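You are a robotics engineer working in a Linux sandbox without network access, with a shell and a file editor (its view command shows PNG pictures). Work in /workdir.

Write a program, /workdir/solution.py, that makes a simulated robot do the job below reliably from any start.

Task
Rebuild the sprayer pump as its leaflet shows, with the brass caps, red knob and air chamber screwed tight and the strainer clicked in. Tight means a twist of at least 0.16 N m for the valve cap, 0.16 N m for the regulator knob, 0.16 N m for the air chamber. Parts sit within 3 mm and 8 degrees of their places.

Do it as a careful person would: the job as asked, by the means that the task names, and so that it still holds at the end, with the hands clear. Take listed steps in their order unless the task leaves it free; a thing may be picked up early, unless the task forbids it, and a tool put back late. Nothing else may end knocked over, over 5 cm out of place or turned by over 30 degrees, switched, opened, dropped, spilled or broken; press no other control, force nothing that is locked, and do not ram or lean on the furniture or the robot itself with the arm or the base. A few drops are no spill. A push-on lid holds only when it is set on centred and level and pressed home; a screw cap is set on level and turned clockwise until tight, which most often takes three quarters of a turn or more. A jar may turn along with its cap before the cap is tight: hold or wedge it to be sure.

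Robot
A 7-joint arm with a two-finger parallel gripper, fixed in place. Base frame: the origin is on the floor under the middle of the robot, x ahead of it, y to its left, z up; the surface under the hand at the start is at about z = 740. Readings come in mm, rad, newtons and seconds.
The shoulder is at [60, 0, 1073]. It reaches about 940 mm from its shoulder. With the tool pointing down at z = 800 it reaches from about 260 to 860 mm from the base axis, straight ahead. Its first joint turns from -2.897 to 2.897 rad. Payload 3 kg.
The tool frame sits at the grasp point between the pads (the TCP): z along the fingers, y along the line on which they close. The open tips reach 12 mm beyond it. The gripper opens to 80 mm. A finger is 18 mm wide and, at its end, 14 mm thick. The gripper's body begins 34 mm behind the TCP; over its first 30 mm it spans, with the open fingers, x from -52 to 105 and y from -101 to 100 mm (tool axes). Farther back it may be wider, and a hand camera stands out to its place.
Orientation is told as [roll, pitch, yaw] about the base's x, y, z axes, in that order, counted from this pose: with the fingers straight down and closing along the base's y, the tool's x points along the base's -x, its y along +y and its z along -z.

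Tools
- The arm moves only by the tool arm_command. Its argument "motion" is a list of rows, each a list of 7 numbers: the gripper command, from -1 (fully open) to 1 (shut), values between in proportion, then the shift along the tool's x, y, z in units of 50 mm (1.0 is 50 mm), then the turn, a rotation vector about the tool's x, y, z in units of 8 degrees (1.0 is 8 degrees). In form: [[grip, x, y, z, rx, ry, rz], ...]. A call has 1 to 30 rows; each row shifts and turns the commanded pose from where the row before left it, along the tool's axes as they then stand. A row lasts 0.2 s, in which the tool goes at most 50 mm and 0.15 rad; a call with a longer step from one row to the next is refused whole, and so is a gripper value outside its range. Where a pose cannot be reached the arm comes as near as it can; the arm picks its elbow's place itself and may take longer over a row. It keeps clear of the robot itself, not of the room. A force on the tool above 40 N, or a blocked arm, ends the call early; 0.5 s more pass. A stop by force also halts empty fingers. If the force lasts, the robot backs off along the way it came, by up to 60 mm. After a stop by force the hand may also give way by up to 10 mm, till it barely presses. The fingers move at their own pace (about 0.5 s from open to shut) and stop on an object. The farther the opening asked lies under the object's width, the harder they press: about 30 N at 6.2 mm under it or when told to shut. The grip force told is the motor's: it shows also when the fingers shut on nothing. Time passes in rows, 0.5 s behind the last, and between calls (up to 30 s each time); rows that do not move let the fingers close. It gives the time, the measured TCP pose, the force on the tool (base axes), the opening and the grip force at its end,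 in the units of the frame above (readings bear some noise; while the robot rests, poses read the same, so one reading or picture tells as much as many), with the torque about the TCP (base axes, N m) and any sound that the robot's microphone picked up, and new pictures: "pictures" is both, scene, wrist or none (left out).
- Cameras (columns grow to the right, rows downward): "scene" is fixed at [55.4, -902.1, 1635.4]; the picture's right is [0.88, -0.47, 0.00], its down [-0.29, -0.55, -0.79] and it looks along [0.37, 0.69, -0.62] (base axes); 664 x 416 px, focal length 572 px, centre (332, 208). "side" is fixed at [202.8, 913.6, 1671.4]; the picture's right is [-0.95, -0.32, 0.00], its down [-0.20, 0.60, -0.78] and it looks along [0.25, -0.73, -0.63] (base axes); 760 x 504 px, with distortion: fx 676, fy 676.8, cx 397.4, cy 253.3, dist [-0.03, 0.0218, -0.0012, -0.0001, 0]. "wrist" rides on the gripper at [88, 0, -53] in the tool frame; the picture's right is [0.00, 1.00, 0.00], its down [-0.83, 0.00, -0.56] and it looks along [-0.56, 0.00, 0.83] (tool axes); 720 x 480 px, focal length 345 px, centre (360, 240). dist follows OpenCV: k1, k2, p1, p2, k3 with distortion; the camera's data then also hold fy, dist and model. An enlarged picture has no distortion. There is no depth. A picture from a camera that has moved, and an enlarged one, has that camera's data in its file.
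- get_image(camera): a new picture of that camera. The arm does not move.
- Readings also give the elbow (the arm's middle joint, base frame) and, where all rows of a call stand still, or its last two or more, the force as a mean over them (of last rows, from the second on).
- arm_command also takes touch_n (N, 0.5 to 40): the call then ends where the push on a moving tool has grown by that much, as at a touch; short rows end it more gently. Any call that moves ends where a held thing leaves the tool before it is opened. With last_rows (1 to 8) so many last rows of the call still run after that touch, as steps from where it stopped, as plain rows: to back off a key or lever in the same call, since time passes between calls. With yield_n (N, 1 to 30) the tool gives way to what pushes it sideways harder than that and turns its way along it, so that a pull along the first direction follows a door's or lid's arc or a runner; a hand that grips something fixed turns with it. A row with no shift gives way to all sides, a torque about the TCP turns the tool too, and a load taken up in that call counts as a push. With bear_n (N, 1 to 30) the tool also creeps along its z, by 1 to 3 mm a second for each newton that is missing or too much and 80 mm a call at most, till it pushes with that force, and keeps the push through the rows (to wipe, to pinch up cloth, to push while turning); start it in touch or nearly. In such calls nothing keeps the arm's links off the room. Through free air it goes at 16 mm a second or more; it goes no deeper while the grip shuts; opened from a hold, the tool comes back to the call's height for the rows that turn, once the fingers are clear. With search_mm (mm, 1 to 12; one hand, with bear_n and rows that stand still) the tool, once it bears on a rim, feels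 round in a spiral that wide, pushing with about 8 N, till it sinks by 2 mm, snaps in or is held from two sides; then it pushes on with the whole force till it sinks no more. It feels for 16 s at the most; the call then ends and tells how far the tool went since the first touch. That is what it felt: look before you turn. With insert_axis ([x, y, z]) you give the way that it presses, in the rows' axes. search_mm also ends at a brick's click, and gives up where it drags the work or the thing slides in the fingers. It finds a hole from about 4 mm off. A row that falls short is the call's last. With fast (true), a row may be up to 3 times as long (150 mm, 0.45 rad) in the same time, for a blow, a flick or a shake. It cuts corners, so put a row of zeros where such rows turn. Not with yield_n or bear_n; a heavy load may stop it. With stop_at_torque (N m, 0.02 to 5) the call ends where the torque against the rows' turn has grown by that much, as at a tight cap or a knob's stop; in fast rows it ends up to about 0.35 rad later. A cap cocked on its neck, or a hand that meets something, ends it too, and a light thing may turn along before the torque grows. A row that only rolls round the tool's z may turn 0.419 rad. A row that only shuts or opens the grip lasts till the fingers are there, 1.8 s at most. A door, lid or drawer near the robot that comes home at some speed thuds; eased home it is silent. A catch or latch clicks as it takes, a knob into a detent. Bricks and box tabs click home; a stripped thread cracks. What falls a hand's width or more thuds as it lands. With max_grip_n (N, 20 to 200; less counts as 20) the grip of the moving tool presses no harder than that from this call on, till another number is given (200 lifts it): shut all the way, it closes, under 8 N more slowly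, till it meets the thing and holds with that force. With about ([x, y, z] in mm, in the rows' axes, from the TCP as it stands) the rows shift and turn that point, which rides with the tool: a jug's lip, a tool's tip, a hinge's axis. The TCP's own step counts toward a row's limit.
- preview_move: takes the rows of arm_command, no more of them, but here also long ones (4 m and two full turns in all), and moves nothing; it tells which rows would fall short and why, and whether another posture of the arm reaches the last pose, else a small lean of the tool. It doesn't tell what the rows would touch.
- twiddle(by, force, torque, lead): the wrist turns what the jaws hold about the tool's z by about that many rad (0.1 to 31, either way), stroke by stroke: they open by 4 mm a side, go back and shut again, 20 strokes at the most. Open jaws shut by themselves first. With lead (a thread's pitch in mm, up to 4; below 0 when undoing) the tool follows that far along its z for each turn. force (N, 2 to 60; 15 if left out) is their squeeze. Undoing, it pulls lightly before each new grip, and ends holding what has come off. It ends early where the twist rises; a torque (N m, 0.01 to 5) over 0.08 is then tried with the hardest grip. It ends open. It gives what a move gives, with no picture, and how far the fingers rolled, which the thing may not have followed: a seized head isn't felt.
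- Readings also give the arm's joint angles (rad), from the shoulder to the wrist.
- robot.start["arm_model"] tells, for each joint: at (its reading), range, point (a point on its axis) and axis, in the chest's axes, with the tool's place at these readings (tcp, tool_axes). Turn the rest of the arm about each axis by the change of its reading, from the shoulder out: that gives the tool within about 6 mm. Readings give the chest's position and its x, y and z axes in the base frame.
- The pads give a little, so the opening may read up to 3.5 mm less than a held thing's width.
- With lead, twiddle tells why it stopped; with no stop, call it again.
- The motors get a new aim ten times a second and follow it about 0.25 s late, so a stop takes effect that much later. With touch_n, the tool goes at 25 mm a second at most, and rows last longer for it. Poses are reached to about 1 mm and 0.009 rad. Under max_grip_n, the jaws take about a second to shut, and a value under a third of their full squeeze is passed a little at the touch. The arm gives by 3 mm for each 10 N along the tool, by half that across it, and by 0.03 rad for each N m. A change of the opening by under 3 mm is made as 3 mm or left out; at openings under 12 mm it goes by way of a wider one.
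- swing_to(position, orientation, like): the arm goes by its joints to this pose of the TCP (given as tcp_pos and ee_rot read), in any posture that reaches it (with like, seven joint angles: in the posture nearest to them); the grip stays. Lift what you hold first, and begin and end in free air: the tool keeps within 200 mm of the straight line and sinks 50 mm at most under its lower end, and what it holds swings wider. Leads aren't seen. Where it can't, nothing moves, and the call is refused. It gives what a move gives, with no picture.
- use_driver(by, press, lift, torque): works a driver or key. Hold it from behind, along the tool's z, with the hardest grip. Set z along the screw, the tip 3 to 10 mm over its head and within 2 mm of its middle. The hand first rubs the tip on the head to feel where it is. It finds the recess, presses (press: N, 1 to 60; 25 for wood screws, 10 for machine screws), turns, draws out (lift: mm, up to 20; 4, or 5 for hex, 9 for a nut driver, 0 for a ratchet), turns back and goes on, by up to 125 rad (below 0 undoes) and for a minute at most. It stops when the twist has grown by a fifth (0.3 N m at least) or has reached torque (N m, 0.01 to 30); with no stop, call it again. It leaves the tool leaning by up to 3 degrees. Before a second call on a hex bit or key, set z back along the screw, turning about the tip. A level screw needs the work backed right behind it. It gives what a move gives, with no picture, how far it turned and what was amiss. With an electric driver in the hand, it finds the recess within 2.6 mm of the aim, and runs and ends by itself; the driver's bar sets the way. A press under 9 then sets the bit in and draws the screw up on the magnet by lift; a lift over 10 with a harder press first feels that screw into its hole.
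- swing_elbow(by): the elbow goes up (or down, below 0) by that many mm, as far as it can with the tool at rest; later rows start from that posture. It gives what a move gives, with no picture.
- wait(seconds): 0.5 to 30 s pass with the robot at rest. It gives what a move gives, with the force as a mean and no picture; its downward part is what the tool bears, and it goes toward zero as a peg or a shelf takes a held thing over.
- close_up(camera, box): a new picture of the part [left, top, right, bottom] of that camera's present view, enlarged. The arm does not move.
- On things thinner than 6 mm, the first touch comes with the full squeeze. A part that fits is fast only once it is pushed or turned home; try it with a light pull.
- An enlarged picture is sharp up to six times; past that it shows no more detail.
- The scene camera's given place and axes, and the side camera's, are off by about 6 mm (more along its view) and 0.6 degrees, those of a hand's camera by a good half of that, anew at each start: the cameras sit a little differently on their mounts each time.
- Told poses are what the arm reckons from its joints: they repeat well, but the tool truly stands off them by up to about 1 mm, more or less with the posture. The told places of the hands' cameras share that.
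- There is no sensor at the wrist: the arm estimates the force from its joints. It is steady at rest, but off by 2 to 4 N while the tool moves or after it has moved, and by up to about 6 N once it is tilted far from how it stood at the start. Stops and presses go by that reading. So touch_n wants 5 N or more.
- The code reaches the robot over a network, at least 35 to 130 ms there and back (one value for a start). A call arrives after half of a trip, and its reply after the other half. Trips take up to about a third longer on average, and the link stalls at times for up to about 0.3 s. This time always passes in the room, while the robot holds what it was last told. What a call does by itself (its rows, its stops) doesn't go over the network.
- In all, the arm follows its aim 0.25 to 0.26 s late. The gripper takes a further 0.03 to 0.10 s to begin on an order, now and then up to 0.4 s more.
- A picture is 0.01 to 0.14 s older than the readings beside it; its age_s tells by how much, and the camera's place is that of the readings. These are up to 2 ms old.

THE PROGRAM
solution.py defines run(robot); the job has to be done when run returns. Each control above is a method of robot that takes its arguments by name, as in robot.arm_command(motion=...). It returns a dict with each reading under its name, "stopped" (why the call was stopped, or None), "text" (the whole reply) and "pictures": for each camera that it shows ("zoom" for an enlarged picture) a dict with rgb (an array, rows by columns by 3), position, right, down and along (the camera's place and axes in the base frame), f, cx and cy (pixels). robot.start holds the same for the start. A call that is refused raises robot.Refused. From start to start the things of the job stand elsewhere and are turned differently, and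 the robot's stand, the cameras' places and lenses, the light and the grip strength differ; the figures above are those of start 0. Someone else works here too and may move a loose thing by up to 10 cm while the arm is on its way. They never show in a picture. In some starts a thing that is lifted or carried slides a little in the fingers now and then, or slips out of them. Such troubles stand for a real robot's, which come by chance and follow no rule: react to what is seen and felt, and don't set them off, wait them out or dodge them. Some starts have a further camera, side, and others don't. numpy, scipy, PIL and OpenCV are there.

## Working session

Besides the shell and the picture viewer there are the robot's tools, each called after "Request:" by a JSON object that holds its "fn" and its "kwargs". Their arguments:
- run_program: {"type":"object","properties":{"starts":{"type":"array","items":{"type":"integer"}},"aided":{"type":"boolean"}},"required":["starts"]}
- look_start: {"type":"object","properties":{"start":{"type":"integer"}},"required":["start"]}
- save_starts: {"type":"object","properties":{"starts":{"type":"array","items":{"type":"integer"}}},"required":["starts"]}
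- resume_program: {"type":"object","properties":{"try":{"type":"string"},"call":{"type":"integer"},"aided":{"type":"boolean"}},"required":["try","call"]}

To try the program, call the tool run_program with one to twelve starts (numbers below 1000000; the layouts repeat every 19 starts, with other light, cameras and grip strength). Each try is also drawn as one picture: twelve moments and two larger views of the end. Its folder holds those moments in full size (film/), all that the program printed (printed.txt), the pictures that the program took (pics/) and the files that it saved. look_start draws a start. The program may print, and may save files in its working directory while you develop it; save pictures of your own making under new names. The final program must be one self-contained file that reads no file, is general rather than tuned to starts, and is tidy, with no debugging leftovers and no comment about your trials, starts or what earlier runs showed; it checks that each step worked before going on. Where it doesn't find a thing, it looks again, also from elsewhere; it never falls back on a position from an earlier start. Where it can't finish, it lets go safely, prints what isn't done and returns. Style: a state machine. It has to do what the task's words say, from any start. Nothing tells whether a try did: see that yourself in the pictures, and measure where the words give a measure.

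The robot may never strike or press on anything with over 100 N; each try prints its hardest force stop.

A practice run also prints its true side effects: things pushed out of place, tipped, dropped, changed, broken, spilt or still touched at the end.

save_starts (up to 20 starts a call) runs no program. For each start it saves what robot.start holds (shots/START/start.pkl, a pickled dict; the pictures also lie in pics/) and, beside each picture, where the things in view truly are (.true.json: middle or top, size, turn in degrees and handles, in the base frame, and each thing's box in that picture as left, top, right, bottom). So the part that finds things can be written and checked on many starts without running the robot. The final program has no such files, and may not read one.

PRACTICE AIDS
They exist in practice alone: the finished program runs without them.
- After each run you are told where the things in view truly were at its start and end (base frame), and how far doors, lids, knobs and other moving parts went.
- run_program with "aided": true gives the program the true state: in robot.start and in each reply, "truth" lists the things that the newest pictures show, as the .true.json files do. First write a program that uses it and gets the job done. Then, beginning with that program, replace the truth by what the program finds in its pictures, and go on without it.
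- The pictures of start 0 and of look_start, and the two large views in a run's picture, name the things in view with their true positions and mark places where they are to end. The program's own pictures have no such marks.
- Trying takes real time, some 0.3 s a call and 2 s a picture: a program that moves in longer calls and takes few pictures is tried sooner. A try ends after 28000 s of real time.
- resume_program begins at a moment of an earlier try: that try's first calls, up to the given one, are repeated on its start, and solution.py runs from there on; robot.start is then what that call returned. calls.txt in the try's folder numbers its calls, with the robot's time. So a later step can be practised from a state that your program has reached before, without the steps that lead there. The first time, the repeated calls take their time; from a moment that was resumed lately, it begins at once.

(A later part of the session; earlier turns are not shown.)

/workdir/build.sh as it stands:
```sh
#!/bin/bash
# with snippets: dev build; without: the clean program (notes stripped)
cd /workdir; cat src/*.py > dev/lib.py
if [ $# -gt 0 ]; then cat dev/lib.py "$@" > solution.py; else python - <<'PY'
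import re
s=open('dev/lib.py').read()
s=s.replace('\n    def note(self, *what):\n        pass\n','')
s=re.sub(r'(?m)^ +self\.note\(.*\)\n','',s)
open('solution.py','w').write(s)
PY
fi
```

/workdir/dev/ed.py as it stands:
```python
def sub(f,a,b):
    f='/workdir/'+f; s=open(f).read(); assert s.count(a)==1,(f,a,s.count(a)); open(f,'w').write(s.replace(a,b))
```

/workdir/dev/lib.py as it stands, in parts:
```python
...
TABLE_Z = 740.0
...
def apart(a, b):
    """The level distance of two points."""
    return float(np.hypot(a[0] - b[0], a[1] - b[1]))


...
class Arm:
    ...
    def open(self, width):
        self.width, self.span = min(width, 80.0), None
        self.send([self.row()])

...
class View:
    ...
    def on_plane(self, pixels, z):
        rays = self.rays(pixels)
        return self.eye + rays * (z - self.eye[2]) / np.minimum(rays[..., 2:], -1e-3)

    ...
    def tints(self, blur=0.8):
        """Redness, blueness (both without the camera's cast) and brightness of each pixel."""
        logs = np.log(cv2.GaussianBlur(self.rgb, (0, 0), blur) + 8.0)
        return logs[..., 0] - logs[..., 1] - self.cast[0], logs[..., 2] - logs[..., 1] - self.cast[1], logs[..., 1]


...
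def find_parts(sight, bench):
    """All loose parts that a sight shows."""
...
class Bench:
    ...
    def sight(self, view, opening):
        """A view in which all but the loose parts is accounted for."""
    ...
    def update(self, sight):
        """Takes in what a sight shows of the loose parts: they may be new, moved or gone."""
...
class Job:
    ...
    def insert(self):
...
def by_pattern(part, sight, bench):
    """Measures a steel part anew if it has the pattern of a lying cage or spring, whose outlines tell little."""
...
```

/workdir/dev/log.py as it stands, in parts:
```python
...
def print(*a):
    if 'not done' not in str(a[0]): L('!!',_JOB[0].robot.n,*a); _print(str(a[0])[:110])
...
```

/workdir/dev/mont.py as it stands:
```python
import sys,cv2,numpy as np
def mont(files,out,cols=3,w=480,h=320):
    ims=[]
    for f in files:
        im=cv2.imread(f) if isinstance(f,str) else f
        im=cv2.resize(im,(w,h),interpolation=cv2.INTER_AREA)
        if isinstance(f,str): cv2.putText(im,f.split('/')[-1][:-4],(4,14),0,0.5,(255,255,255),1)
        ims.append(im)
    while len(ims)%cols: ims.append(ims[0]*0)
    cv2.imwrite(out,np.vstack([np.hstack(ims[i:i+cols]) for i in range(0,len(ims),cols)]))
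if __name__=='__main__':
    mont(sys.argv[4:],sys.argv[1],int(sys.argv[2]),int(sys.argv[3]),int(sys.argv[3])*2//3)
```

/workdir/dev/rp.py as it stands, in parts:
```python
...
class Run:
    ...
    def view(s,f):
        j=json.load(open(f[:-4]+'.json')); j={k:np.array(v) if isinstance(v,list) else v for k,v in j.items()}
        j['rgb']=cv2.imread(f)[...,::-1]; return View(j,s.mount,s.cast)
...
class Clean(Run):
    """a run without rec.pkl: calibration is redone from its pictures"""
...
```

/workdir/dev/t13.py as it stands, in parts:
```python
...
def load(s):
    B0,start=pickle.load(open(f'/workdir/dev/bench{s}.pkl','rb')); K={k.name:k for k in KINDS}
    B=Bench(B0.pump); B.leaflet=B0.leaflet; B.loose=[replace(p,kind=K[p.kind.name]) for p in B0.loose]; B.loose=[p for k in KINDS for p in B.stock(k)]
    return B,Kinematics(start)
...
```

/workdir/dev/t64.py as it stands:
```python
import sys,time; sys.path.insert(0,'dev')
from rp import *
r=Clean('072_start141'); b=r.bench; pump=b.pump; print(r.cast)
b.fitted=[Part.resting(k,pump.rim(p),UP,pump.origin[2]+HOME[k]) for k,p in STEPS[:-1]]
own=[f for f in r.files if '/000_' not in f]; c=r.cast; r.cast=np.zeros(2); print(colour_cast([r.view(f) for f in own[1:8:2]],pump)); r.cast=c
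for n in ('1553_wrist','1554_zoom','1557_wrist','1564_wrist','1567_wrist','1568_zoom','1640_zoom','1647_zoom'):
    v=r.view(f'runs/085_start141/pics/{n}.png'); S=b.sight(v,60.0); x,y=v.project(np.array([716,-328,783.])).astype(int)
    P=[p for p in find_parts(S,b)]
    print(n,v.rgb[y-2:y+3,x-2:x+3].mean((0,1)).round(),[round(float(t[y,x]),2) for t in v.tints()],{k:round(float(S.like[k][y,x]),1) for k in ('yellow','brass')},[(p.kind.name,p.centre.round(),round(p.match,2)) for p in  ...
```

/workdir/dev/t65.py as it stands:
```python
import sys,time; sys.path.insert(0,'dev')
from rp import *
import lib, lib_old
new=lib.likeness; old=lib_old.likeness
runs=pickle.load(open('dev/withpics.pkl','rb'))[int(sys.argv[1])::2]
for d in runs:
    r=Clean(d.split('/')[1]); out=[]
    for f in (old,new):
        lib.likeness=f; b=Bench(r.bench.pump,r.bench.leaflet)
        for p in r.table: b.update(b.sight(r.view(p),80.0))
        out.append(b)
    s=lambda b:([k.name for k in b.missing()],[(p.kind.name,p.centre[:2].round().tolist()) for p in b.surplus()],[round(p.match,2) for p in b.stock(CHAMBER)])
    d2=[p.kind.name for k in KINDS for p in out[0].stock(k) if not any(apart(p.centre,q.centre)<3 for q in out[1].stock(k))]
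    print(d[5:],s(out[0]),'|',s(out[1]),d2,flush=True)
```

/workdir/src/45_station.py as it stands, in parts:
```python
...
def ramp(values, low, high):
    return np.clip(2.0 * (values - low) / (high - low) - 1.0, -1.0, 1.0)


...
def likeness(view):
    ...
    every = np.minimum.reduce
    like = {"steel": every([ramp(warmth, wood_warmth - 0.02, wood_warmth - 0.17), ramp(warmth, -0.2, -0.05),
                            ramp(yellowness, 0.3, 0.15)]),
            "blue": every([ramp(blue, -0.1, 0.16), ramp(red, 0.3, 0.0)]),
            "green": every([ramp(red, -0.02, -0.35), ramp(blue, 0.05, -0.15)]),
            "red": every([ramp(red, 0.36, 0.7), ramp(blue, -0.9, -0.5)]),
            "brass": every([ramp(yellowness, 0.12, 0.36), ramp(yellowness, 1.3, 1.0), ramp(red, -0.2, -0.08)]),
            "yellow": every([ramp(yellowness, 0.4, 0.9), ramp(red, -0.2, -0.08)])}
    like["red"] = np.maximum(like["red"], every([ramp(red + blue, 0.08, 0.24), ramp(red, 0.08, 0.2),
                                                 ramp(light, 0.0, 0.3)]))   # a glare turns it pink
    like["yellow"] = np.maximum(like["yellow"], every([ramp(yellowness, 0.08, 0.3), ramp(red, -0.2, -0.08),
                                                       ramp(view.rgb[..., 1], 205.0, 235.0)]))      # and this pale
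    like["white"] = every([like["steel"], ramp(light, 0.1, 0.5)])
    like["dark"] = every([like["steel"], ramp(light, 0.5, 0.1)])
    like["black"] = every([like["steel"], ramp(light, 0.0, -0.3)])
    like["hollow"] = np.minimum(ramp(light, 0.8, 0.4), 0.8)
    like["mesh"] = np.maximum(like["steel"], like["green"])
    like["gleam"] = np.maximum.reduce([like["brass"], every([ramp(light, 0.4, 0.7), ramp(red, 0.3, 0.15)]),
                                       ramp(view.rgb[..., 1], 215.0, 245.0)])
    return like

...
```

```bash
cd /workdir && sed -n 420,831p src/70_job.py
```

```text
        self.note("over")
        if kind in (SEAT, RING):
            pose[:3] -= self.shift_in_hand()
        arm.heard, self.at_port = "", True
        if not arm.lower(pose[2] + entry - foot + 2.0, 9.0, 4.0):
            arm.follow(make_pose(at_height(pose, arm.aim[2]), pose[3]), rest=1)
            arm.settle(raised(pose, entry - foot + 1.5)[:3], 0.25)
        high = arm.land(pose[2] - 2.0) - pose[2]
        self.note(f"in high {high:.1f}")
        if high > SEATED and kind is not RING:
            arm.feel_for_hole(8.0, 5.0)
            high = arm.land(pose[2] - 2.0) - pose[2]
            self.note(f"felt high {high:.1f} off {(arm.pos - pose[:3])[:2].round(1)}")
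            if high > SEATED:
                raise Trouble(f"the {kind.name} does not go in")
        if kind is STRAINER:
            return State.PRESS
        arm.ease_off()
        if kind in SCREWED:
            return State.SCREW
        self.release(opening)
        return State.CHECK

    def shift_in_hand(self):
        """By how much the ring has shifted in the fingers. A seat that has shifted would jam, so it is taken anew."""
        part = self.carried()
        seen, agree = fit_outline(part, [self.sight_of(part, 8.0)], np.eye(3)[:2], spread=2.5)
        shift = seen.centre - part.centre
        self.note(f"shift {(shift @ self.arm.axes)[:2].round(1)} {agree:.2f}")
        if part.kind is RING:
            return shift * (agree > 0.35)
        if (agree < 0.6 or np.linalg.norm(shift) > 1.8) and self.setbacks < 3:
            raise Trouble("the seat has slid in the fingers")
        return np.zeros(3)

    def screw(self):
        arm, part = self.arm, self.fitted_part()
        self.held, arm.span, self.fast, stops = None, None, False, 0
        for _ in range(STROKES):
            tight = False
            if arm.twiddle(by=float(max(STROKE[1] - arm.joints[6], 0.3)), force=20.0, torque=TWIST, lead=LEAD):
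                tight, stops = arm.feel_twist(LEAST_TWIST), stops + 1
                self.note(f"tight {tight}")
            self.fast = arm.let_go(self.grasp.span + 9.0, tight) and tight      # peeling a pad off may have loosened it
            if self.fast or stops > 2:
                break
            arm.roll_to(STROKE[0])
        arm.rise(part.at(part.kind.height)[2] + TIP + 16.0 - arm.pos[2])
        arm.aim[4] = 0.0
        arm.anchor()
        return State.CHECK

    def press(self):
        arm, start = self.arm, self.arm.aim.copy()
        while "snap" not in arm.heard and arm.force[2] < 31.0 and arm.aim[2] > start[2] - 20.0:
            arm.push(1.5, rest=2)
        self.note(f"pressed {arm.heard}")
        arm.ease_off()
        self.fast = "snap" in arm.heard
        if not self.fast:
            raise Trouble("the strainer has not clicked")
        self.release(self.grasp.span + 6.0)
        return State.CHECK

    def check(self):
        part = self.fitted_part()
        high = self.look_into_port(part) if part.kind in MARKS else self.feel_for_top(part)
        if abs(high) < 2.3 and (self.fast or part.kind not in (*SCREWED, STRAINER)):
            return State.STRAIGHTEN if part.kind is SPRING else self.tick_off()
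        self.setbacks += 1
        self.part = replace(part, centre=part.centre + UP * max(high, 0.0))
        print(f"the {part.kind.name} is not {'home' if high > -2.3 else 'at its port'}")
        if high <= -2.3 or part.kind is RING or self.setbacks % 5.0 >= 4.0:
            return self.lose(part.centre)
        return State.NUDGE if part.kind in MARKS else State.REGRIP

    def tick_off(self):
        """Ends the present step; gives the state in which the next one begins."""
        self.bench.fitted.append(self.fitted_part())
        self.todo.pop(0)
        self.setbacks, self.at_port, self.fast, self.planner.thorough, self.tried = 0, False, False, False, []
        for part in self.bench.fitted * bool(self.todo):
            if np.allclose(part.centre, self.fitted_part().centre):     # it is only to be tightened again
                self.bench.fitted.remove(part)
                self.part, self.at_port = part, True
                return State.REGRIP
        return State.CHOOSE

    def look_into_port(self, part):
        """By how much a sunken part seems too high: 0 if it is home, far below that if it is not there.

        One that lies on the rim can seem home from one side, so after any doubt it has to from two.
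        """
        rim, first, passes = self.bench.pump.rim(self.todo[0][1]), self.arm.aim[3], 0
        slant = 0.47 if part.kind is RING else 10.0 / (rim[2] - self.bench.pump.origin[2] - BORE_FLOOR)
        for turn in (0.0, 1.1, 2.2):
            yaw = yaw_at(rim, first - np.copysign(turn, first - bearing(rim) - YAW_MIDDLE))
            self.travel(camera_pose(rim + 185.0 * (UP - slant * level(yaw)), yaw), 60.0)
            view = self.zoom(part.points(), 22.0)
            shares = mark_shares(part, rim, view)
            self.note(f"check {np.round(shares, 2)} {port_share(part, rim, view):.2f}", view)
            passes += min(shares) > 0.7
            if passes == (2 if turn or self.setbacks else 1):
                return 0.0
        return rim[2] - part.bottom if part.kind is not BALL and port_share(part, rim, view) > 0.08 else -np.inf

    def feel_for_top(self, part):
        """By how much the top of a part that stands out of its port is too high."""
        arm, top = self.arm, part.at(part.kind.height)
        rim = self.bench.pump.rim(self.todo[0][1])
        if apart(arm.pos, top) > 10.0 or abs(arm.aim[4]) > 0.1:
            self.over_port(top[2] - rim[2] + 25.0, bearing(top), arm.opening)
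        arm.width = 0.0
        arm.follow(make_pose(at_height(top, arm.aim[2]), arm.aim[3]), rest=3)
        high = arm.land(top[2] + TIP - 5.0, 6.0) - TIP - top[2]
        self.note(f"touch {high:.1f}")
        arm.rise(15.0)
        arm.anchor()
        return high

    def straighten(self):
        """The plunger tips over on the ball till it meets the bore, unless it is slid up to the bore on that side."""
        arm, plunger = self.arm, self.fitted_part((PLUNGER, "regulator"))
        self.look_at(plunger.at(PLUNGER.height), 130.0)
        view = self.zoom(plunger.points(), 9.0)
        self.note("lean", view)
        lean, side = lean_of(plunger, self.bench.pump.rim("regulator"), view)
        if lean < np.interp(self.setbacks, (2.0, 8.0), LEANS):
            return self.tick_off()
        self.setbacks += 1
        self.part = self.fitted_part()
        self.grasp = self.planner.at_port(self.part, side)
        if self.grasp is None:
            raise Trouble("there is no room for the fingers round the spring")
        self.come_over()
        self.straddle()
        if not arm.close(self.grasp.span):
            raise Trouble("the fingers hold no spring")
        arm.land(self.grasp.pose[2] - 3.5, 6.0)     # pressed down, the spring levels the plunger and takes it along
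        arm.follow(arm.aim + (*side * 3.5, 0.0, 0.0), step=1.0, rest=1)
        arm.ease_off()
        arm.open(self.grasp.opening)
        arm.rise(25.0)
        arm.anchor()
        return State.STRAIGHTEN

    def nudge(self):
        """Centres the ring between the fingers, from two sides, or presses a seat in with them shut."""
        arm, heading = self.arm, self.bench.pump.heading
        if self.part.kind is RING:
            for yaw in (heading - np.pi / 4, heading + np.pi / 4):
                rim = self.over_port(12.0, yaw, 54.0)
                arm.land(rim[2] + TIP - 7.0)
                arm.open(2.0 * RING.radius - 1.0)
                arm.open(50.0)
                arm.rise(20.0)
        else:
            rim = self.over_port(16.0, heading + 0.8 * (self.setbacks % 3.0 - 1.0), 0.0)
            arm.land(rim[2] + TIP - 1.0, 14.0)
            self.note("poked")
            arm.rise(rim[2] + TIP + 15.0 - arm.aim[2], step=5.0)
            arm.anchor()
        return State.CHECK

    def regrip(self):
        """A part that is well down its thread is turned on; any other is taken off."""
        part = self.part
        self.grasp = self.planner.at_port(part)
        if self.grasp is None:
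            return self.lose(part.centre)
        self.come_over()
        self.straddle()
        threaded = part.kind in SCREWED and part.bottom < self.fitted_part().bottom + 3.5
        return State.SCREW if threaded and self.setbacks < 6.0 else State.TAKE_OFF

    def take_off(self):
        arm, part = self.arm, self.part
        if part.kind in SCREWED:
            for _ in range(2):
                if arm.twiddle(by=-31.0, force=30.0, lead=-LEAD):
                    break
            part.centre[2] += arm.pos[2] - self.grasp.pose[2]
        self.lift()
        self.at_port = False
        arm.rise(25.0)
        arm.aim[4] = 0.0
        arm.anchor()
        return State.PUT_DOWN

    # ---- setbacks and the end

    def lose(self, spot):
        """Notes where the part was last known to be; gives the state in which to look for it."""
        self.lost_at, self.at_port = spot, False
        self.bench.upset.add(self.part.kind)
        return State.SEARCH if self.setbacks > 3.0 and apart(spot, self.bench.pump.origin) < BOUNCE else State.SURVEY

    def search(self):
        bench, kind, views, self.lost_at = self.bench, self.part.kind, [], None
        for pose, _ in self.first_looks:
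            self.travel(pose, 80.0)
            views.append(self.picture())
        stray = Stray(kind, [view for _, view in self.first_looks], views, bench)
        cloud = stray.cloud()
        self.note("search", (views, cloud))
        if cloud is None and self.part in bench.loose and self.part.match > 0.6:
            cloud = self.part.points(48)
        if cloud is None:
            return State.SURVEY
        if kind is RING:
            self.part = stray.ring(cloud.mean(axis=0))
            self.note("ringfit")
            if apart(self.part.centre, self.fitted_part().centre) < 9.0:
                return State.NUDGE
            cloud, holds = self.part.rings([(2.0, 15.7), (2.0, 19.7)], 72), holds_on_ring(self.part)
        else:
            self.part = Part.resting(kind, cloud.mean(axis=0), UP, np.percentile(cloud[:, 2], 10.0))
            holds = holds_across(kind, cloud)
        bench.swap([part for part in bench.loose
                    if part not in bench.others(kind) and apart(part.centre, self.part.centre) < kind.radius + 6.0])
        self.planner.thorough = True
        self.grasp = self.planner.fishing(cloud, holds, self.tried)
        self.note("plan")
        x, y, _ = bench.pump.local(self.part.centre)
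        if kind is SEAT and abs(x) < 28.0 and abs(y) < 46.0:
            return State.DRAG
        if kind is not RING and abs(x) < 22.0 and 12.0 < abs(y) < 38.0 and (self.grasp is None or len(self.tried) % 2):
            return State.SHOVE
        return State.SURVEY if self.grasp is None else State.RESCUE

    def drag(self):
        """Draws a seat that has sunk among the pipes to where the fingers get round it."""
        arm, pump = self.arm, self.bench.pump
        goal = pump.place((0.0, np.copysign(58.0, pump.local(self.part.centre)[1]), 0.0))
        stance = self.planner.dragging(self.part, goal)
        if stance is None:
            raise Trouble("there is no room for the fingertips on the seat")
        self.setbacks += 1
        self.travel(raised(stance.pose, 45.0), 0.0)
        arm.land(stance.pose[2] - 5.0, 7.0)
        self.note("on top")
        arm.send(arm.rows_through([make_pose(at_height(goal, arm.aim[2]), arm.aim[3])], 2.0), bear_n=7.0)
        self.note("dragged")
        arm.take_stock()
        arm.rise(45.0)
        arm.anchor()
        return State.SEARCH

    def shove(self):
        """Pushes a part away from the cross pipe, with the shut fingertips just over that."""
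        arm, pump = self.arm, self.bench.pump
        side = np.sign(pump.local(self.part.centre)[1])
        stance = self.planner.shoving(side)
        if stance is None:
            raise Trouble(f"there is no room for the fingertips behind the {self.part.kind.name}")
        self.setbacks += 1
        self.travel(raised(stance.pose, 45.0), 0.0)
        if not arm.lower(stance.pose[2], 7.0, 2.0):
            end = make_pose(arm.aim[:3] + 34.0 * level(pump.heading + side * np.pi / 2), *arm.aim[3:])
            arm.send(arm.rows_through([end], 1.5), touch_n=10.0)
            arm.take_stock()
        self.note("shoved")
        arm.rise(45.0, step=5.0)
        arm.anchor()
        return State.SEARCH

    def rescue(self):
        arm, grasp, kind = self.arm, self.grasp, self.part.kind
        self.tried.append(grasp.pose)
        if len(self.todo) > 1:      # the fingers may loosen what is screwed on beside them, so that is done again
            self.todo[1:1] = [step for step in STEPS if step[0] in SCREWED and step not in self.todo
                              and apart(self.fitted_part(step).centre, grasp.pose) < 45.0 + grasp.opening / 2]
        self.travel(raised(grasp.pose, 45.0), grasp.opening)
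        arm.land(grasp.pose[2] - 5.0, 7.0)
        arm.ease_off()
        self.held = in_hand(self.part, arm.pos, arm.axes)
        self.note(f"landed {arm.pos[2] - grasp.pose[2]:.1f} depth {TIP - self.held.centre[2]:.1f}")
        shoulders = self.held.rings([(0.7 * min(kind.height, 2.0 * kind.radius), RING_WALL * (kind is RING))])
        shoulder = shoulders[np.linalg.norm(shoulders * (3.0, 1.0, 0.0), axis=1).argmin()]
        if shoulder[2] < TIP and arm.seize():       # shutting on its very edge would wedge the fingers
            self.note("seized")
            return State.PUT_DOWN
        print(f"the fingers hold no {kind.name}")
        self.held = None
        self.setbacks += 1
        arm.open(grasp.opening)
        arm.rise(45.0)
        arm.anchor()
        return State.SEARCH if len(self.tried) % 3 else State.SURVEY

    def recover(self):
        arm = self.arm
        if not self.calibrated:
            return State.FIND_PUMP
        if self.held is not None and arm.holding():
            arm.rise(25.0)
            arm.anchor()
            self.at_port = False
            if self.grasp.purpose is Purpose.FIT or self.setbacks > 3:
                self.grasp.purpose = Purpose.SHIFT
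            return State.PUT_DOWN
        spot, lost, self.held = arm.pos, self.held is not None, None
        if lost and self.part.kind is self.todo[0][0] and apart(spot, self.fitted_part().centre) < 45.0:
            self.at_port = True
        arm.open(max(arm.opening + 6.0, 36.0 if self.at_port else 25.0))
        arm.rise(max(self.bench.pump.origin[2] + 130.0 - arm.pos[2], 10.0), step=15.0)
        self.regain_posture()
        if self.at_port:
            return State.CHECK
        upset = self.part is not None and self.part.kind in self.bench.upset
        return self.lose(spot) if lost or upset else State.SURVEY

    def leave(self):
        arm = self.arm
        if arm.holding():
            arm.lower(TABLE_Z + TIP, 6.0, 3.0)
        arm.open(arm.opening + 12.0)
        arm.rise(max(TABLE_Z + 200.0 - arm.pos[2], 10.0), step=20.0)
        return State.END

    def note(self, *what):
        pass


def has_moved(part, sight):
    """Whether a sight shows that a part is no longer where it was measured."""
    if sight.shown_share(part) < 0.4:
        return False
    seen, agree = fit_resting(part, [sight])
    shifted = apart(seen.centre, part.centre) > 2.5 or seen.axis @ part.axis < 0.99
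    return sight.colour_share(part) < 0.45 or (agree > 0.5 and shifted)


def lightness(view):
    return np.log(cv2.GaussianBlur(view.rgb, (0, 0), 1.0).sum(axis=2) + 24.0)


def shows_foot(part, view):
    """Whether the end of a cage, cap or knob that is taken for its top is really its open foot."""
    radii, light = (2.0, 7.0) if part.kind is CAGE else np.arange(12.0, 16.3, 0.25), lightness(view)
    rings = np.array([sample(light, view.project(part.rings([(part.kind.height, radius)], 36))) for radius in radii])
    if part.kind is CAGE:       # its top has a dark spot in the middle
        return np.median(rings[1] - rings[0]) < 0.6
    return np.mean(np.max(rings[4:] - rings[:-4], axis=0) > 0.06) > 0.36    # the foot shows the edge of its thread


def by_pattern(part, sight, bench):
    """Measures a steel part anew if it has the pattern of a lying cage or spring, whose outlines tell little."""
    if part.kind not in (BALL, CAGE, SPRING):
        return part
    light, spots = lightness(sight.view), sight.view.on_plane(sight.view.grid(), part.bottom + 18.0)[..., :2]
    inside = np.linalg.norm(spots - part.centre[:2], axis=-1) < 9.0
    _, labels = cv2.connectedComponents((light < np.percentile(light[inside], 75.0) - 0.8).astype(np.uint8))
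    for label in np.flatnonzero(np.bincount(labels[inside])[1:] > 20) + 1:
        spreads, axes = np.linalg.eigh(np.cov(spots[labels == label].T))
        width, length = np.sqrt(12.0 * spreads)
        if part.lying and bench.left(CAGE) and 2.0 < width < 4.2 and 9.8 < length < 12.0:   # a window along its axis
            cage, agree = fit_resting(Part.resting(CAGE, part.centre, (*axes[:, 1], 0.0), part.bottom), [sight])
            return replace(cage, match=max(part.match, agree))
    slopes = sum(np.gradient(light, axis=i)[inside, None] * unit(np.gradient(spots, axis=i)[inside]) for i in (0, 1))
    spreads, axes = np.linalg.eigh(np.cov(slopes.T * sight.view.scale(part.centre)))
    if not bench.left(SPRING) or spreads[1] < max(9.0 * spreads[0], 0.18):      # coils make strong stripes
        return part
    middle, steel = part.centre, sight.view.grid()[sight.like["steel"] > 0.9]
    steel = sight.view.on_plane(steel, part.bottom + SPRING.radius)
    for _ in range(2):
        middle = np.median(steel[np.linalg.norm(steel - middle, axis=1) < 17.0], axis=0)
    return Part(SPRING, middle, np.append(axes[:, 1], 0.0), match=max(part.match, 0.7))


def mark_shares(part, rim, view):
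    """For each mark of a part that is home, how much of it a view shows, of what the port's neck leaves to be seen."""
    like, shares = likeness(view), []
    for colour, least, height, radius, wanted in MARKS[part.kind]:
        pixels = view.project(part.rings([(height, radius)], 48))
        crossing = np.linalg.norm(view.on_plane(pixels, rim[2]) - rim, axis=1)
        seen = crossing > min(NECK_RADIUS + 0.5, radius - 1.0) if part.kind is RING else crossing < BORE_RADIUS - 2.5
        shares.append(float(np.mean((sample(like[colour], pixels[seen]) > least) == wanted)))
    return shares


def port_share(part, rim, view):
    """The share of a port's mouth, or for the ring of its surroundings, that has a part's colour."""
    radii = np.arange(12.0, 22.0) if part.kind is RING else np.arange(1.0, 11.0)
    pixels = view.project(rim + np.vstack([circle(32) * radius for radius in radii]))
    return float(np.mean(sample(likeness(view)[part.kind.pieces[0][0]], pixels) > 0.5))


def find_edge(image, view, middle, radius, reach):
    """The middle of a level circle near a point, across which an image falls outward, and how clear it is, up to 1."""
    for step in (0.4, 0.1):
        ticks = np.arange(-reach, reach + step / 2, step)
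        middles = middle + np.array([[(x, y, 0.0)] for x in ticks for y in ticks])
        inner, outer = (sample(image, view.project(middles + (radius + by) * circle(48))) for by in (-0.4, 0.4))
        scores = np.tanh((inner - outer) / 0.3).mean(axis=1)
        middle, reach = middles[scores.argmax(), 0], step
    return middle, scores.max()


def lean_of(plunger, rim, view):
    """By what angle the plunger leans, and to which side, going by the end of its stem in the middle of the spring."""
    yellowness = -view.tints()[1]
    end, end_seen = find_edge(lightness(view), view, plunger.at(PLUNGER.height), 4.6, 7.0)
    neck, neck_seen = find_edge(yellowness, view, rim, 14.45, 2.4)
    face, coil = (np.median(sample(yellowness, view.project(end + radius * circle(48)))) for radius in (5.2, 9.3))
    if min(end_seen, neck_seen) < 0.45 or coil > face - 0.35:
        raise Trouble("the spring is not to be seen round the plunger")
    return (apart(end, neck) - 0.55) / (end[2] - neck[2]), unit(at_height(end - neck, 0.0) + 1e-9)


def run(robot):
    Job(robot).run()
```

```bash
cd /workdir && cat > dev/t66.py <<'E'
import sys,time,os; sys.path.insert(0,'dev')
from rp import *
runs=pickle.load(open('dev/withpics.pkl','rb'))[int(sys.argv[1])::2]
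res=[]
for d in runs:
    r=Clean(d.split('/')[1]); b=r.bench
    own=[f for f in r.files if '/000_' not in f][14:]
    for f,g in zip(own,own[1:]):
        n,m=[int(x.split('/')[-1].split('_')[0]) for x in (f,g)]
        if 'wrist' in f and 'zoom' in g and m==n+1:
            v=r.view(g); S=b.sight(v,60.0); c=v.on_plane(np.array([v.width,v.height])/2,TABLE_Z+12)
            try: P=[by_pattern(p,S,b) for p in find_parts(S,b) if apart(p.centre,c)<14]
            except Exception as e: print(g,e); continue
            res.append((g,P[0].kind.name if P else None,P[0].match if P else 0))
    pickle.dump(res,open(f'dev/z{sys.argv[1]}.pkl','wb'))
E
(timeout 570 python dev/t66.py 0 > dev/o0.txt 2>&1 &) ; timeout 570 python dev/t66.py 1 > dev/o1.txt 2>&1; sleep 5; cat dev/o0.txt dev/o1.txt | cut -c1-220 | head; python - <<'E'
import pickle,numpy as np,collections
R=pickle.load(open('dev/z0.pkl','rb'))+pickle.load(open('dev/z1.pkl','rb'))
by=collections.defaultdict(list)
for g,k,m in R: by[k].append((round(m,2),g[14:]))
for k,v in by.items():
    v.sort(); print(k,len(v),np.median([m for m,_ in v]),v[:3])
E
```

```text
regulator knob 54 0.95 [(0.8, '067_start110/pics/193_zoom.png'), (0.81, '072_start147/pics/1041_zoom.png'), (0.89, '072_start146/pics/747_zoom.png')]
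strainer 85 0.83 [(0.72, '072_start146/pics/897_zoom.png'), (0.73, '070_start127/pics/806_zoom.png'), (0.76, '072_start145/pics/809_zoom.png')]
sealing ring 52 0.84 [(0.75, '071_start125/pics/948_zoom.png'), (0.75, '072_start143/pics/864_zoom.png'), (0.75, '072_start146/pics/946_zoom.png')]
valve cap 136 0.91 [(0.81, '072_start146/pics/444_zoom.png'), (0.85, '048_start97/pics/446_zoom.png'), (0.86, '048_start97/pics/603_zoom.png')]
regulator spring 73 0.87 [(0.32, '048_start97/pics/651_zoom.png'), (0.42, '048_start97/pics/402_zoom.png'), (0.65, '069_start105/pics/671_zoom.png')]
valve seat 175 0.95 [(0.88, '072_start142/pics/162_zoom.png'), (0.89, '060_start123/pics/150_zoom.png'), (0.92, '070_start136/pics/149_zoom.png')]
valve ball 173 0.83 [(0.63, '070_start134/pics/282_zoom.png'), (0.64, '060_start115/pics/256_zoom.png'), (0.65, '070_start128/pics/239_zoom.png')]
regulator plunger 72 0.93 [(0.74, '067_start101/pics/173_zoom.png'), (0.76, '069_start105/pics/457_zoom.png'), (0.76, '071_start135/pics/708_zoom.png')]
valve cage 134 0.95 [(0.85, '072_start140/pics/522_zoom.png'), (0.88, '072_start144/pics/464_zoom.png'), (0.89, '069_start105/pics/246_zoom.png')]
None 20 0.0 [(0, '049_start106/pics/599_zoom.png'), (0, '060_start115/pics/320_zoom.png'), (0, '060_start116/pics/671_zoom.png')]
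air chamber 85 0.86 [(0.73, '070_start127/pics/907_zoom.png'), (0.76, '070_start133/pics/886_zoom.png'), (0.77, '070_start133/pics/894_zoom.png')]
```

```bash
cd /workdir && python - <<'E'
import pickle,numpy as np,cv2
R=pickle.load(open('dev/z0.pkl','rb'))+pickle.load(open('dev/z1.pkl','rb'))
fs=[g for g,k,m in R if k is None]
ims=[]
for f in fs:
    im=cv2.resize(cv2.imread(f),(270,180)); cv2.putText(im,f[18:26]+f.split('/')[-1][:5],(3,14),0,0.45,(255,255,255),1); ims.append(im)
cv2.imwrite('dev/m.png',np.vstack([np.hstack(ims[i:i+5]) for i in range(0,20,5)]))
E
```

```text
(no output)
```

View /workdir/dev/m.png

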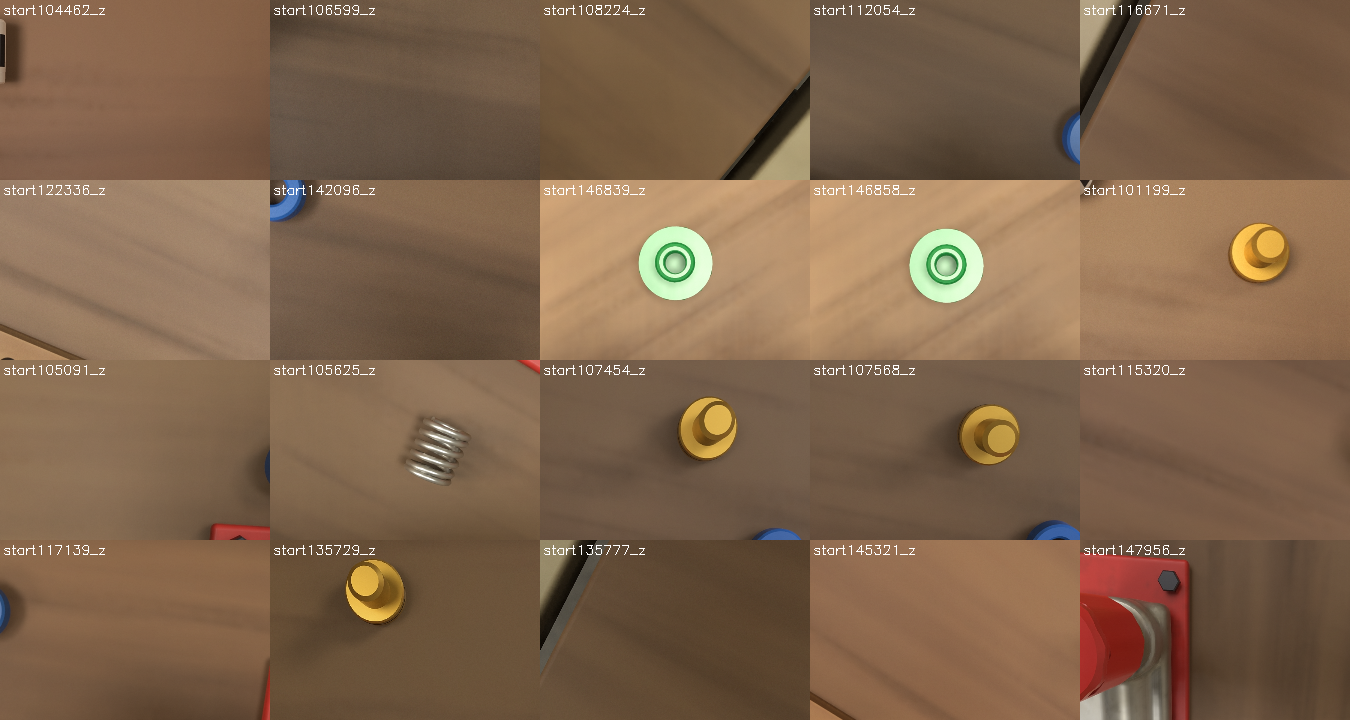

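```bash
cd /workdir && python - <<'E'
import sys; sys.path.insert(0,'dev')
from ed import sub
sub('src/45_station.py','''    like["red"] = np.maximum(like["red"], every([ramp(red + blue, 0.08, 0.24), ramp(red, 0.08, 0.2),
                                                 ramp(light, 0.0, 0.3)]))   # a glare turns it pink
    like["yellow"] = np.maximum(like["yellow"], every([ramp(yellowness, 0.08, 0.3), ramp(red, -0.2, -0.08),
                                                       ramp(view.rgb[..., 1], 205.0, 235.0)]))      # and this pale
''','''    glare = ramp(view.rgb[..., 1], 205.0, 235.0)
    paled = {"red": every([ramp(red + blue, 0.08, 0.24), ramp(red, 0.08, 0.2), ramp(light, 0.0, 0.3)]),
             "green": every([ramp(red, -0.02, -0.14), ramp(blue, -0.02, -0.14), glare]),
             "yellow": every([ramp(yellowness, 0.08, 0.3), ramp(red, -0.14, -0.04), glare])}
    like.update({colour: np.maximum(like[colour], image) for colour, image in paled.items()})
''')
E
./build.sh; cat > dev/t67.py <<'E'
import sys; sys.path.insert(0,'dev')
from rp import *
r=Clean('072_start146'); b=r.bench
for n in ('839_zoom','858_zoom'):
    v=r.view(r.d+f'/pics/{n}.png'); S=b.sight(v,60.0); x,y=int(v.width*0.6),int(v.height*0.45)
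    print(n,v.rgb[y-2:y+3,x-2:x+3].mean((0,1)).round(),[round(float(t[y,x]),2) for t in v.tints()],[(p.kind.name,p.centre.round(),p.axis.round(1),round(p.match,2)) for p in find_parts(S,b)])
E
timeout 200 python dev/t67.py; timeout 300 python dev/t64.py | cut -c1-170
```

```text
839_zoom [230. 255. 220.] [-0.1, -0.12, 5.57] [('strainer', array([ 205., -650.,  766.]), array([0., 0., 1.]), 0.84)]
858_zoom [227. 255. 216.] [-0.12, -0.14, 5.57] [('strainer', array([ 205., -651.,  766.]), array([0., 0., 1.]), 0.85)]
[ 0.00854231 -0.00849243]
[ 0.00863815 -0.00927397]
1553_wrist [254. 251. 148.] [0.0, -0.49, 5.56] {'yellow': 1.0, 'brass': 1.0} [('air chamber', array([ 724., -330.,  762.]), 0.84)]
1554_zoom [252. 248. 204.] [0.0, -0.19, 5.55] {'yellow': -0.1, 'brass': -0.5} [('air chamber', array([ 724., -330.,  762.]), 0.83)]
1557_wrist [254. 254. 168.] [-0.01, -0.37, 5.57] {'yellow': 1.0, 'brass': 1.0} [('air chamber', array([ 724., -330.,  762.]), 0.81)]
1564_wrist [255. 232.  99.] [0.08, -0.79, 5.49] {'yellow': 0.9, 'brass': 1.0} [('air chamber', array([ 724., -331.,  762.]), 0.86)]
1567_wrist [244. 227. 131.] [0.06, -0.52, 5.47] {'yellow': 0.7, 'brass': 1.0} [('air chamber', array([ 724., -330.,  762.]), 0.74)]
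1568_zoom [246. 241. 192.] [0.01, -0.21, 5.51] {'yellow': 0.0, 'brass': -0.4} [('air chamber', array([ 724., -330.,  762.]), 0.8)]
1640_zoom [254. 254. 200.] [-0.01, -0.22, 5.57] {'yellow': 0.4, 'brass': -0.0} [('air chamber', array([ 724., -330.,  762.]), 0.85)]
1647_zoom [253. 249. 171.] [0.01, -0.35, 5.55] {'yellow': 1.0, 'brass': 0.9} [('air chamber', array([ 724., -330.,  762.]), 0.85)]
```

```bash
cd /workdir
(timeout 560 python dev/t65.py 0 > dev/o0.txt 2>&1 &) ; timeout 560 python dev/t65.py 1 > dev/o1.txt 2>&1; sleep 10; cat dev/o0.txt dev/o1.txt | wc -l;  cat dev/o0.txt dev/o1.txt | grep -v '^[0-9a-z_]* (\[\], \[\], \[0\.[0-9]*\]) | (\[\], \[\], \[0\.[6-9][0-9]*\]) \[\]$' | cut -c1-220
```

```text
51
072_start140 ([], [('valve ball', [376.0, 398.0])], [0.76]) | ([], [('valve ball', [376.0, 398.0])], [0.76]) []
072_start144 (['regulator spring'], [('valve cage', [495.0, 127.0])], [0.85]) | (['regulator spring'], [('valve cage', [495.0, 127.0])], [0.85]) []
067_start101 (['regulator spring'], [('valve cage', [787.0, 195.0])], [0.92]) | (['regulator spring'], [('valve cage', [787.0, 195.0])], [0.92]) []
060_start119 (['regulator spring'], [('valve cage', [804.0, 180.0])], [0.79]) | (['regulator spring'], [('valve cage', [804.0, 180.0])], [0.79]) []
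```

```bash
cd /workdir && cp dev/z0.pkl dev/z0o.pkl; cp dev/z1.pkl dev/z1o.pkl; (timeout 570 python dev/t66.py 0 > dev/o0.txt 2>&1 &) ; timeout 570 python dev/t66.py 1 > dev/o1.txt 2>&1; sleep 5; cat dev/o0.txt dev/o1.txt | cut -c1-220 | head; python - <<'E'
import pickle,numpy as np,collections
R=pickle.load(open('dev/z0.pkl','rb'))+pickle.load(open('dev/z1.pkl','rb'))
O={g:(k,m) for g,k,m in pickle.load(open('dev/z0o.pkl','rb'))+pickle.load(open('dev/z1o.pkl','rb'))}
print(len(R),len(O))
for g,k,m in R:
    if g in O and (O[g][0]!=k or abs(O[g][1]-m)>0.04): print(g[14:],O[g],k,round(m,2))
E
cat dev/turns.py
```

```text
1083 1083
072_start146/pics/839_zoom.png (None, 0) strainer 0.84
072_start146/pics/858_zoom.png (None, 0) strainer 0.85
072_start146/pics/897_zoom.png ('strainer', 0.7206927537918091) strainer 0.86

# ---- measures how the screwed parts are turned after each step
def turns(job):
    tick=job.tick_off
    def f():
        if job.todo[0][0] not in (SEAT,BALL,CAGE):
            T={}
            for cam in ('scene','wrist'):
                job.robot.get_image(camera=cam)
                for t in job.robot.truth:
                    for i,s in enumerate([s for s in STEPS if s[0] in SCREWED]):
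                        if np.linalg.norm(np.array(t['centre'])-job.fitted_part(s).centre)<4 and t['name']==s[0].name: T[i]=t.get('turn',t.get('yaw'))
            L('TURNS after',job.todo[0][0].name,sorted(T.items()))
        return tick()
    job.tick_off=f
setup=turns
```

```bash
cd /workdir && cat dev/log.py | head -70; python - <<'E'
import json,glob
f=glob.glob('shots/0/pics/*.true.json')[0]; d=json.load(open(f)); print(d[0] if isinstance(d,list) else {k:(v[0] if isinstance(v,list) else v) for k,v in d.items()})
E
./build.sh dev/log.py dev/turns.py
```

```text
# ---- dev hooks
import pickle, traceback, zlib
_LOG=open('log.txt','w'); _TR=open('trace.txt','w'); _REC=[]; _SEARCH=[]
def L(*a): _LOG.write(' '.join(str(x) for x in a).replace(', ',',')+'\n'); _LOG.flush()
_print=print
def print(*a):
    if 'not done' not in str(a[0]): L('!!',_JOB[0].robot.n,*a); _print(str(a[0])[:110])
def PK(p,e='.png'): return {**p,'rgb':cv2.imencode(e,np.asarray(p['rgb'],np.uint8))[1]}
def R(x,n=1): return np.round(np.asarray(x,float),n).tolist()
KNOWN=('text','pictures','truth','stopped','joint angles','joints allow a turn about the tool\'s z of','elbow','chest position','chest axes','time_s','tcp_pos','ee_rot','wrist_force','ft_torque','opening','gripper_force','mean force','stops so far','strokes')
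class Spy:
    def __init__(s,r): s.r=r; s.start=r.start; s.Refused=r.Refused; s.n=0; s.truth=[]
    def __getattr__(s,name):
        def call(**k):
            rep=getattr(s.r,name)(**k); s.n+=1
            if rep.get('pictures'): s.truth=rep.get('truth') or []
            if 'tcp_pos' in rep:
                _TR.write(f"{s.n} {rep['time_s']} {name} {[a for a in k if a!='motion']} {rep['tcp_pos']} {rep['ee_rot']} o{rep['opening']} g{rep['gripper_force']} F{rep['wrist_force']} T{rep['ft_torque']} j{R(rep['joint angles'],2)}\n".replace(', ',',')); _TR.flush()
                ex={a:b for a,b in rep.items() if a not in KNOWN and not a.startswith('stopped in')}
                st=rep.get('stopped'); st=None if st and 'as much as was asked' in st else st
                if st or ex: L(f'  #{s.n} {name}',str(st)[:110],str(ex)[:260])
            return rep
        return call
def _near(job,kind,c):
    T=[t for t in job.robot.truth if t['name']==kind.name]
    t=min(T,key=lambda t:np.linalg.norm(np.array(t['centre'])-c)) if T else None
    return t if t and np.linalg.norm(np.array(t['centre'])-c)<40 else None
def _keep(self,what,p,v,t=None,**more):
    arm=self.arm; _REC.append(dict(what=what,n=self.robot.n,kind=p.kind.name,pic=PK(v.picture,'.jpg'),mount=self.mount,cast=self.cast,pos=arm.pos,axes=arm.axes,opening=arm.opening,centre=p.centre,axis=p.axis,truth=t,**more))
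def _note(self,what,sight=None):
    arm=self.arm; s=f'{what} z{arm.pos[2]:.1f} o{arm.opening} F{R(arm.force,0)}'
    if what=='pre':
        p=self.part; q,ag=fit_resting(p,[sight]); t=_near(self,q.kind,q.centre)
        s=f'pre {self.grasp.purpose.name} at{R(p.centre,0)} m{p.match:.2f} y{self.grasp.pose[3]-bearing(arm.pos):.1f} p{self.grasp.pose[4]:.1f} fit{R((q.centre-p.centre)[:2])} {ag:.2f} sh{sight.shown_share(p):.2f} co{sight.colour_share(p):.2f} truth{t and R(np.array(t["centre"])-p.centre)}'
        _keep(self,what,p,sight.view,t)
    if what=='exam':
        p=self.part; t=_near(self,p.kind,p.centre); _keep(self,what,p,sight.view,t)
        if p.upright and not (t and t['tilt']>20): return
        s=f'exam axis{R(p.axis)} m{p.match:.2f} truth{t and (R(np.array(t["centre"])-p.centre),t["tilt"])}'
    if what in ('over','down'):
        p=self.carried(); S=self.sight_of(p,8.0); t=_near(self,p.kind,p.centre)
        q,ag=fit_outline(p,[S],arm.axes.T[[0,2]],spread=1.0)
        s=f'{what} o{arm.opening} fit{R(((q.centre-p.centre)@arm.axes)[[0,2]])} {ag:.2f} sh{S.shown_share(p):.2f} co{S.colour_share(p):.2f} truth{t and (R((np.array(t["centre"])-p.centre)@arm.axes),t["tilt"])}'
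        _keep(self,what,p,S.view,t)
    if what.startswith('check'):
        p=self.fitted_part(); t=_near(self,p.kind,p.centre); s=f'{what} truth{t and (R(np.array(t["centre"])-p.centre),t["tilt"])}'
        _keep(self,'check',p,sight,t)
    if what=='search':
        views,cloud=sight; pump=self.bench.pump; m=None if cloud is None else cloud.mean(0)
        T=[(R(pump.local(np.array(t['centre'])),0),t['tilt']) for t in self.robot.truth if t['name']==self.part.kind.name and apart(t['centre'],pump.origin)<230 and not any(np.linalg.norm(t['centre']-f.centre)<3 for f in self.bench.fitted)]
        s=f'search {None if m is None else (len(cloud),R(pump.local(m),0))} truth{T}'.replace('.0','')
        _SEARCH.append(dict(n=self.robot.n,kind=self.part.kind.name,pics=[PK(v.picture) for v in views],mount=self.mount,cast=self.cast,fitted=[(p.kind.name,p.centre) for p in self.bench.fitted],loose=[(p.kind.name,p.centre,p.axis) for p in self.bench.loose],truth=T))
    if what=='lean':
        p=self.fitted_part((PLUNGER,'regulator')); q=self.fitted_part((SPRING,'regulator')); t=_near(self,PLUNGER,p.centre); u=_near(self,SPRING,p.centre)
        _keep(self,what,p,sight,t,spring=u,rim=self.bench.pump.rim('regulator'))
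        try: a,side=lean_of(p,self.bench.pump.rim('regulator'),sight)
        except Trouble: a,side=np.nan,UP
        s=f'LEAN {np.degrees(a):.1f} {R(side[:2])} truth{t and t["tilt"]} {u and (R(np.array(u["centre"])-q.centre),u["tilt"])}'
    if what=='near':
        S,near=sight; _keep(self,what,self.carried(),S.view)
        s=f'near p{arm.aim[4]:.1f} '+' '.join(f'{p.kind.name.split()[-1]}{R(p.centre[:2]-arm.pos[:2],0)}m{p.match:.2f}{"" if any(overlap(p,q) for q in self.bench.loose) else "NEW"}' for p in near)
    if what=='ringfit': s=f'ringfit {R(self.bench.pump.local(self.part.centre))} tilt {np.degrees(np.arccos(self.part.axis[2])):.0f}'
    if what=='plan':
        g=self.grasp; s='plan '+(f'at{R(self.bench.pump.local(g.pose[:3]),0)} y{wrap(g.pose[3]-self.bench.pump.heading):.1f} p{g.pose[4]:.1f} w{g.span:.0f} o{g.opening}' if g else 'NONE')
    if what.startswith('tight'): s+=f' twist {arm.reply["ft_torque"][2]:.2f}'
    L(f'{arm.reply["time_s"]:.0f}s #{self.robot.n}',(self.part.kind.name.split()[-1] if self.part else ''),s)
Job.note=_note
_JOB=[None]
def setup(job): pass
{'time_s': 0.0, 'things': {'name': 'valve seat', 'centre': [767.0, -125.0, 744.0], 'size': [22.0, 22.0, 9.0], 'yaw': 46.0, 'tilt': 0, 'foot_top_z': [740.0, 749.0], 'box': [153, 303, 169, 315]}}
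```

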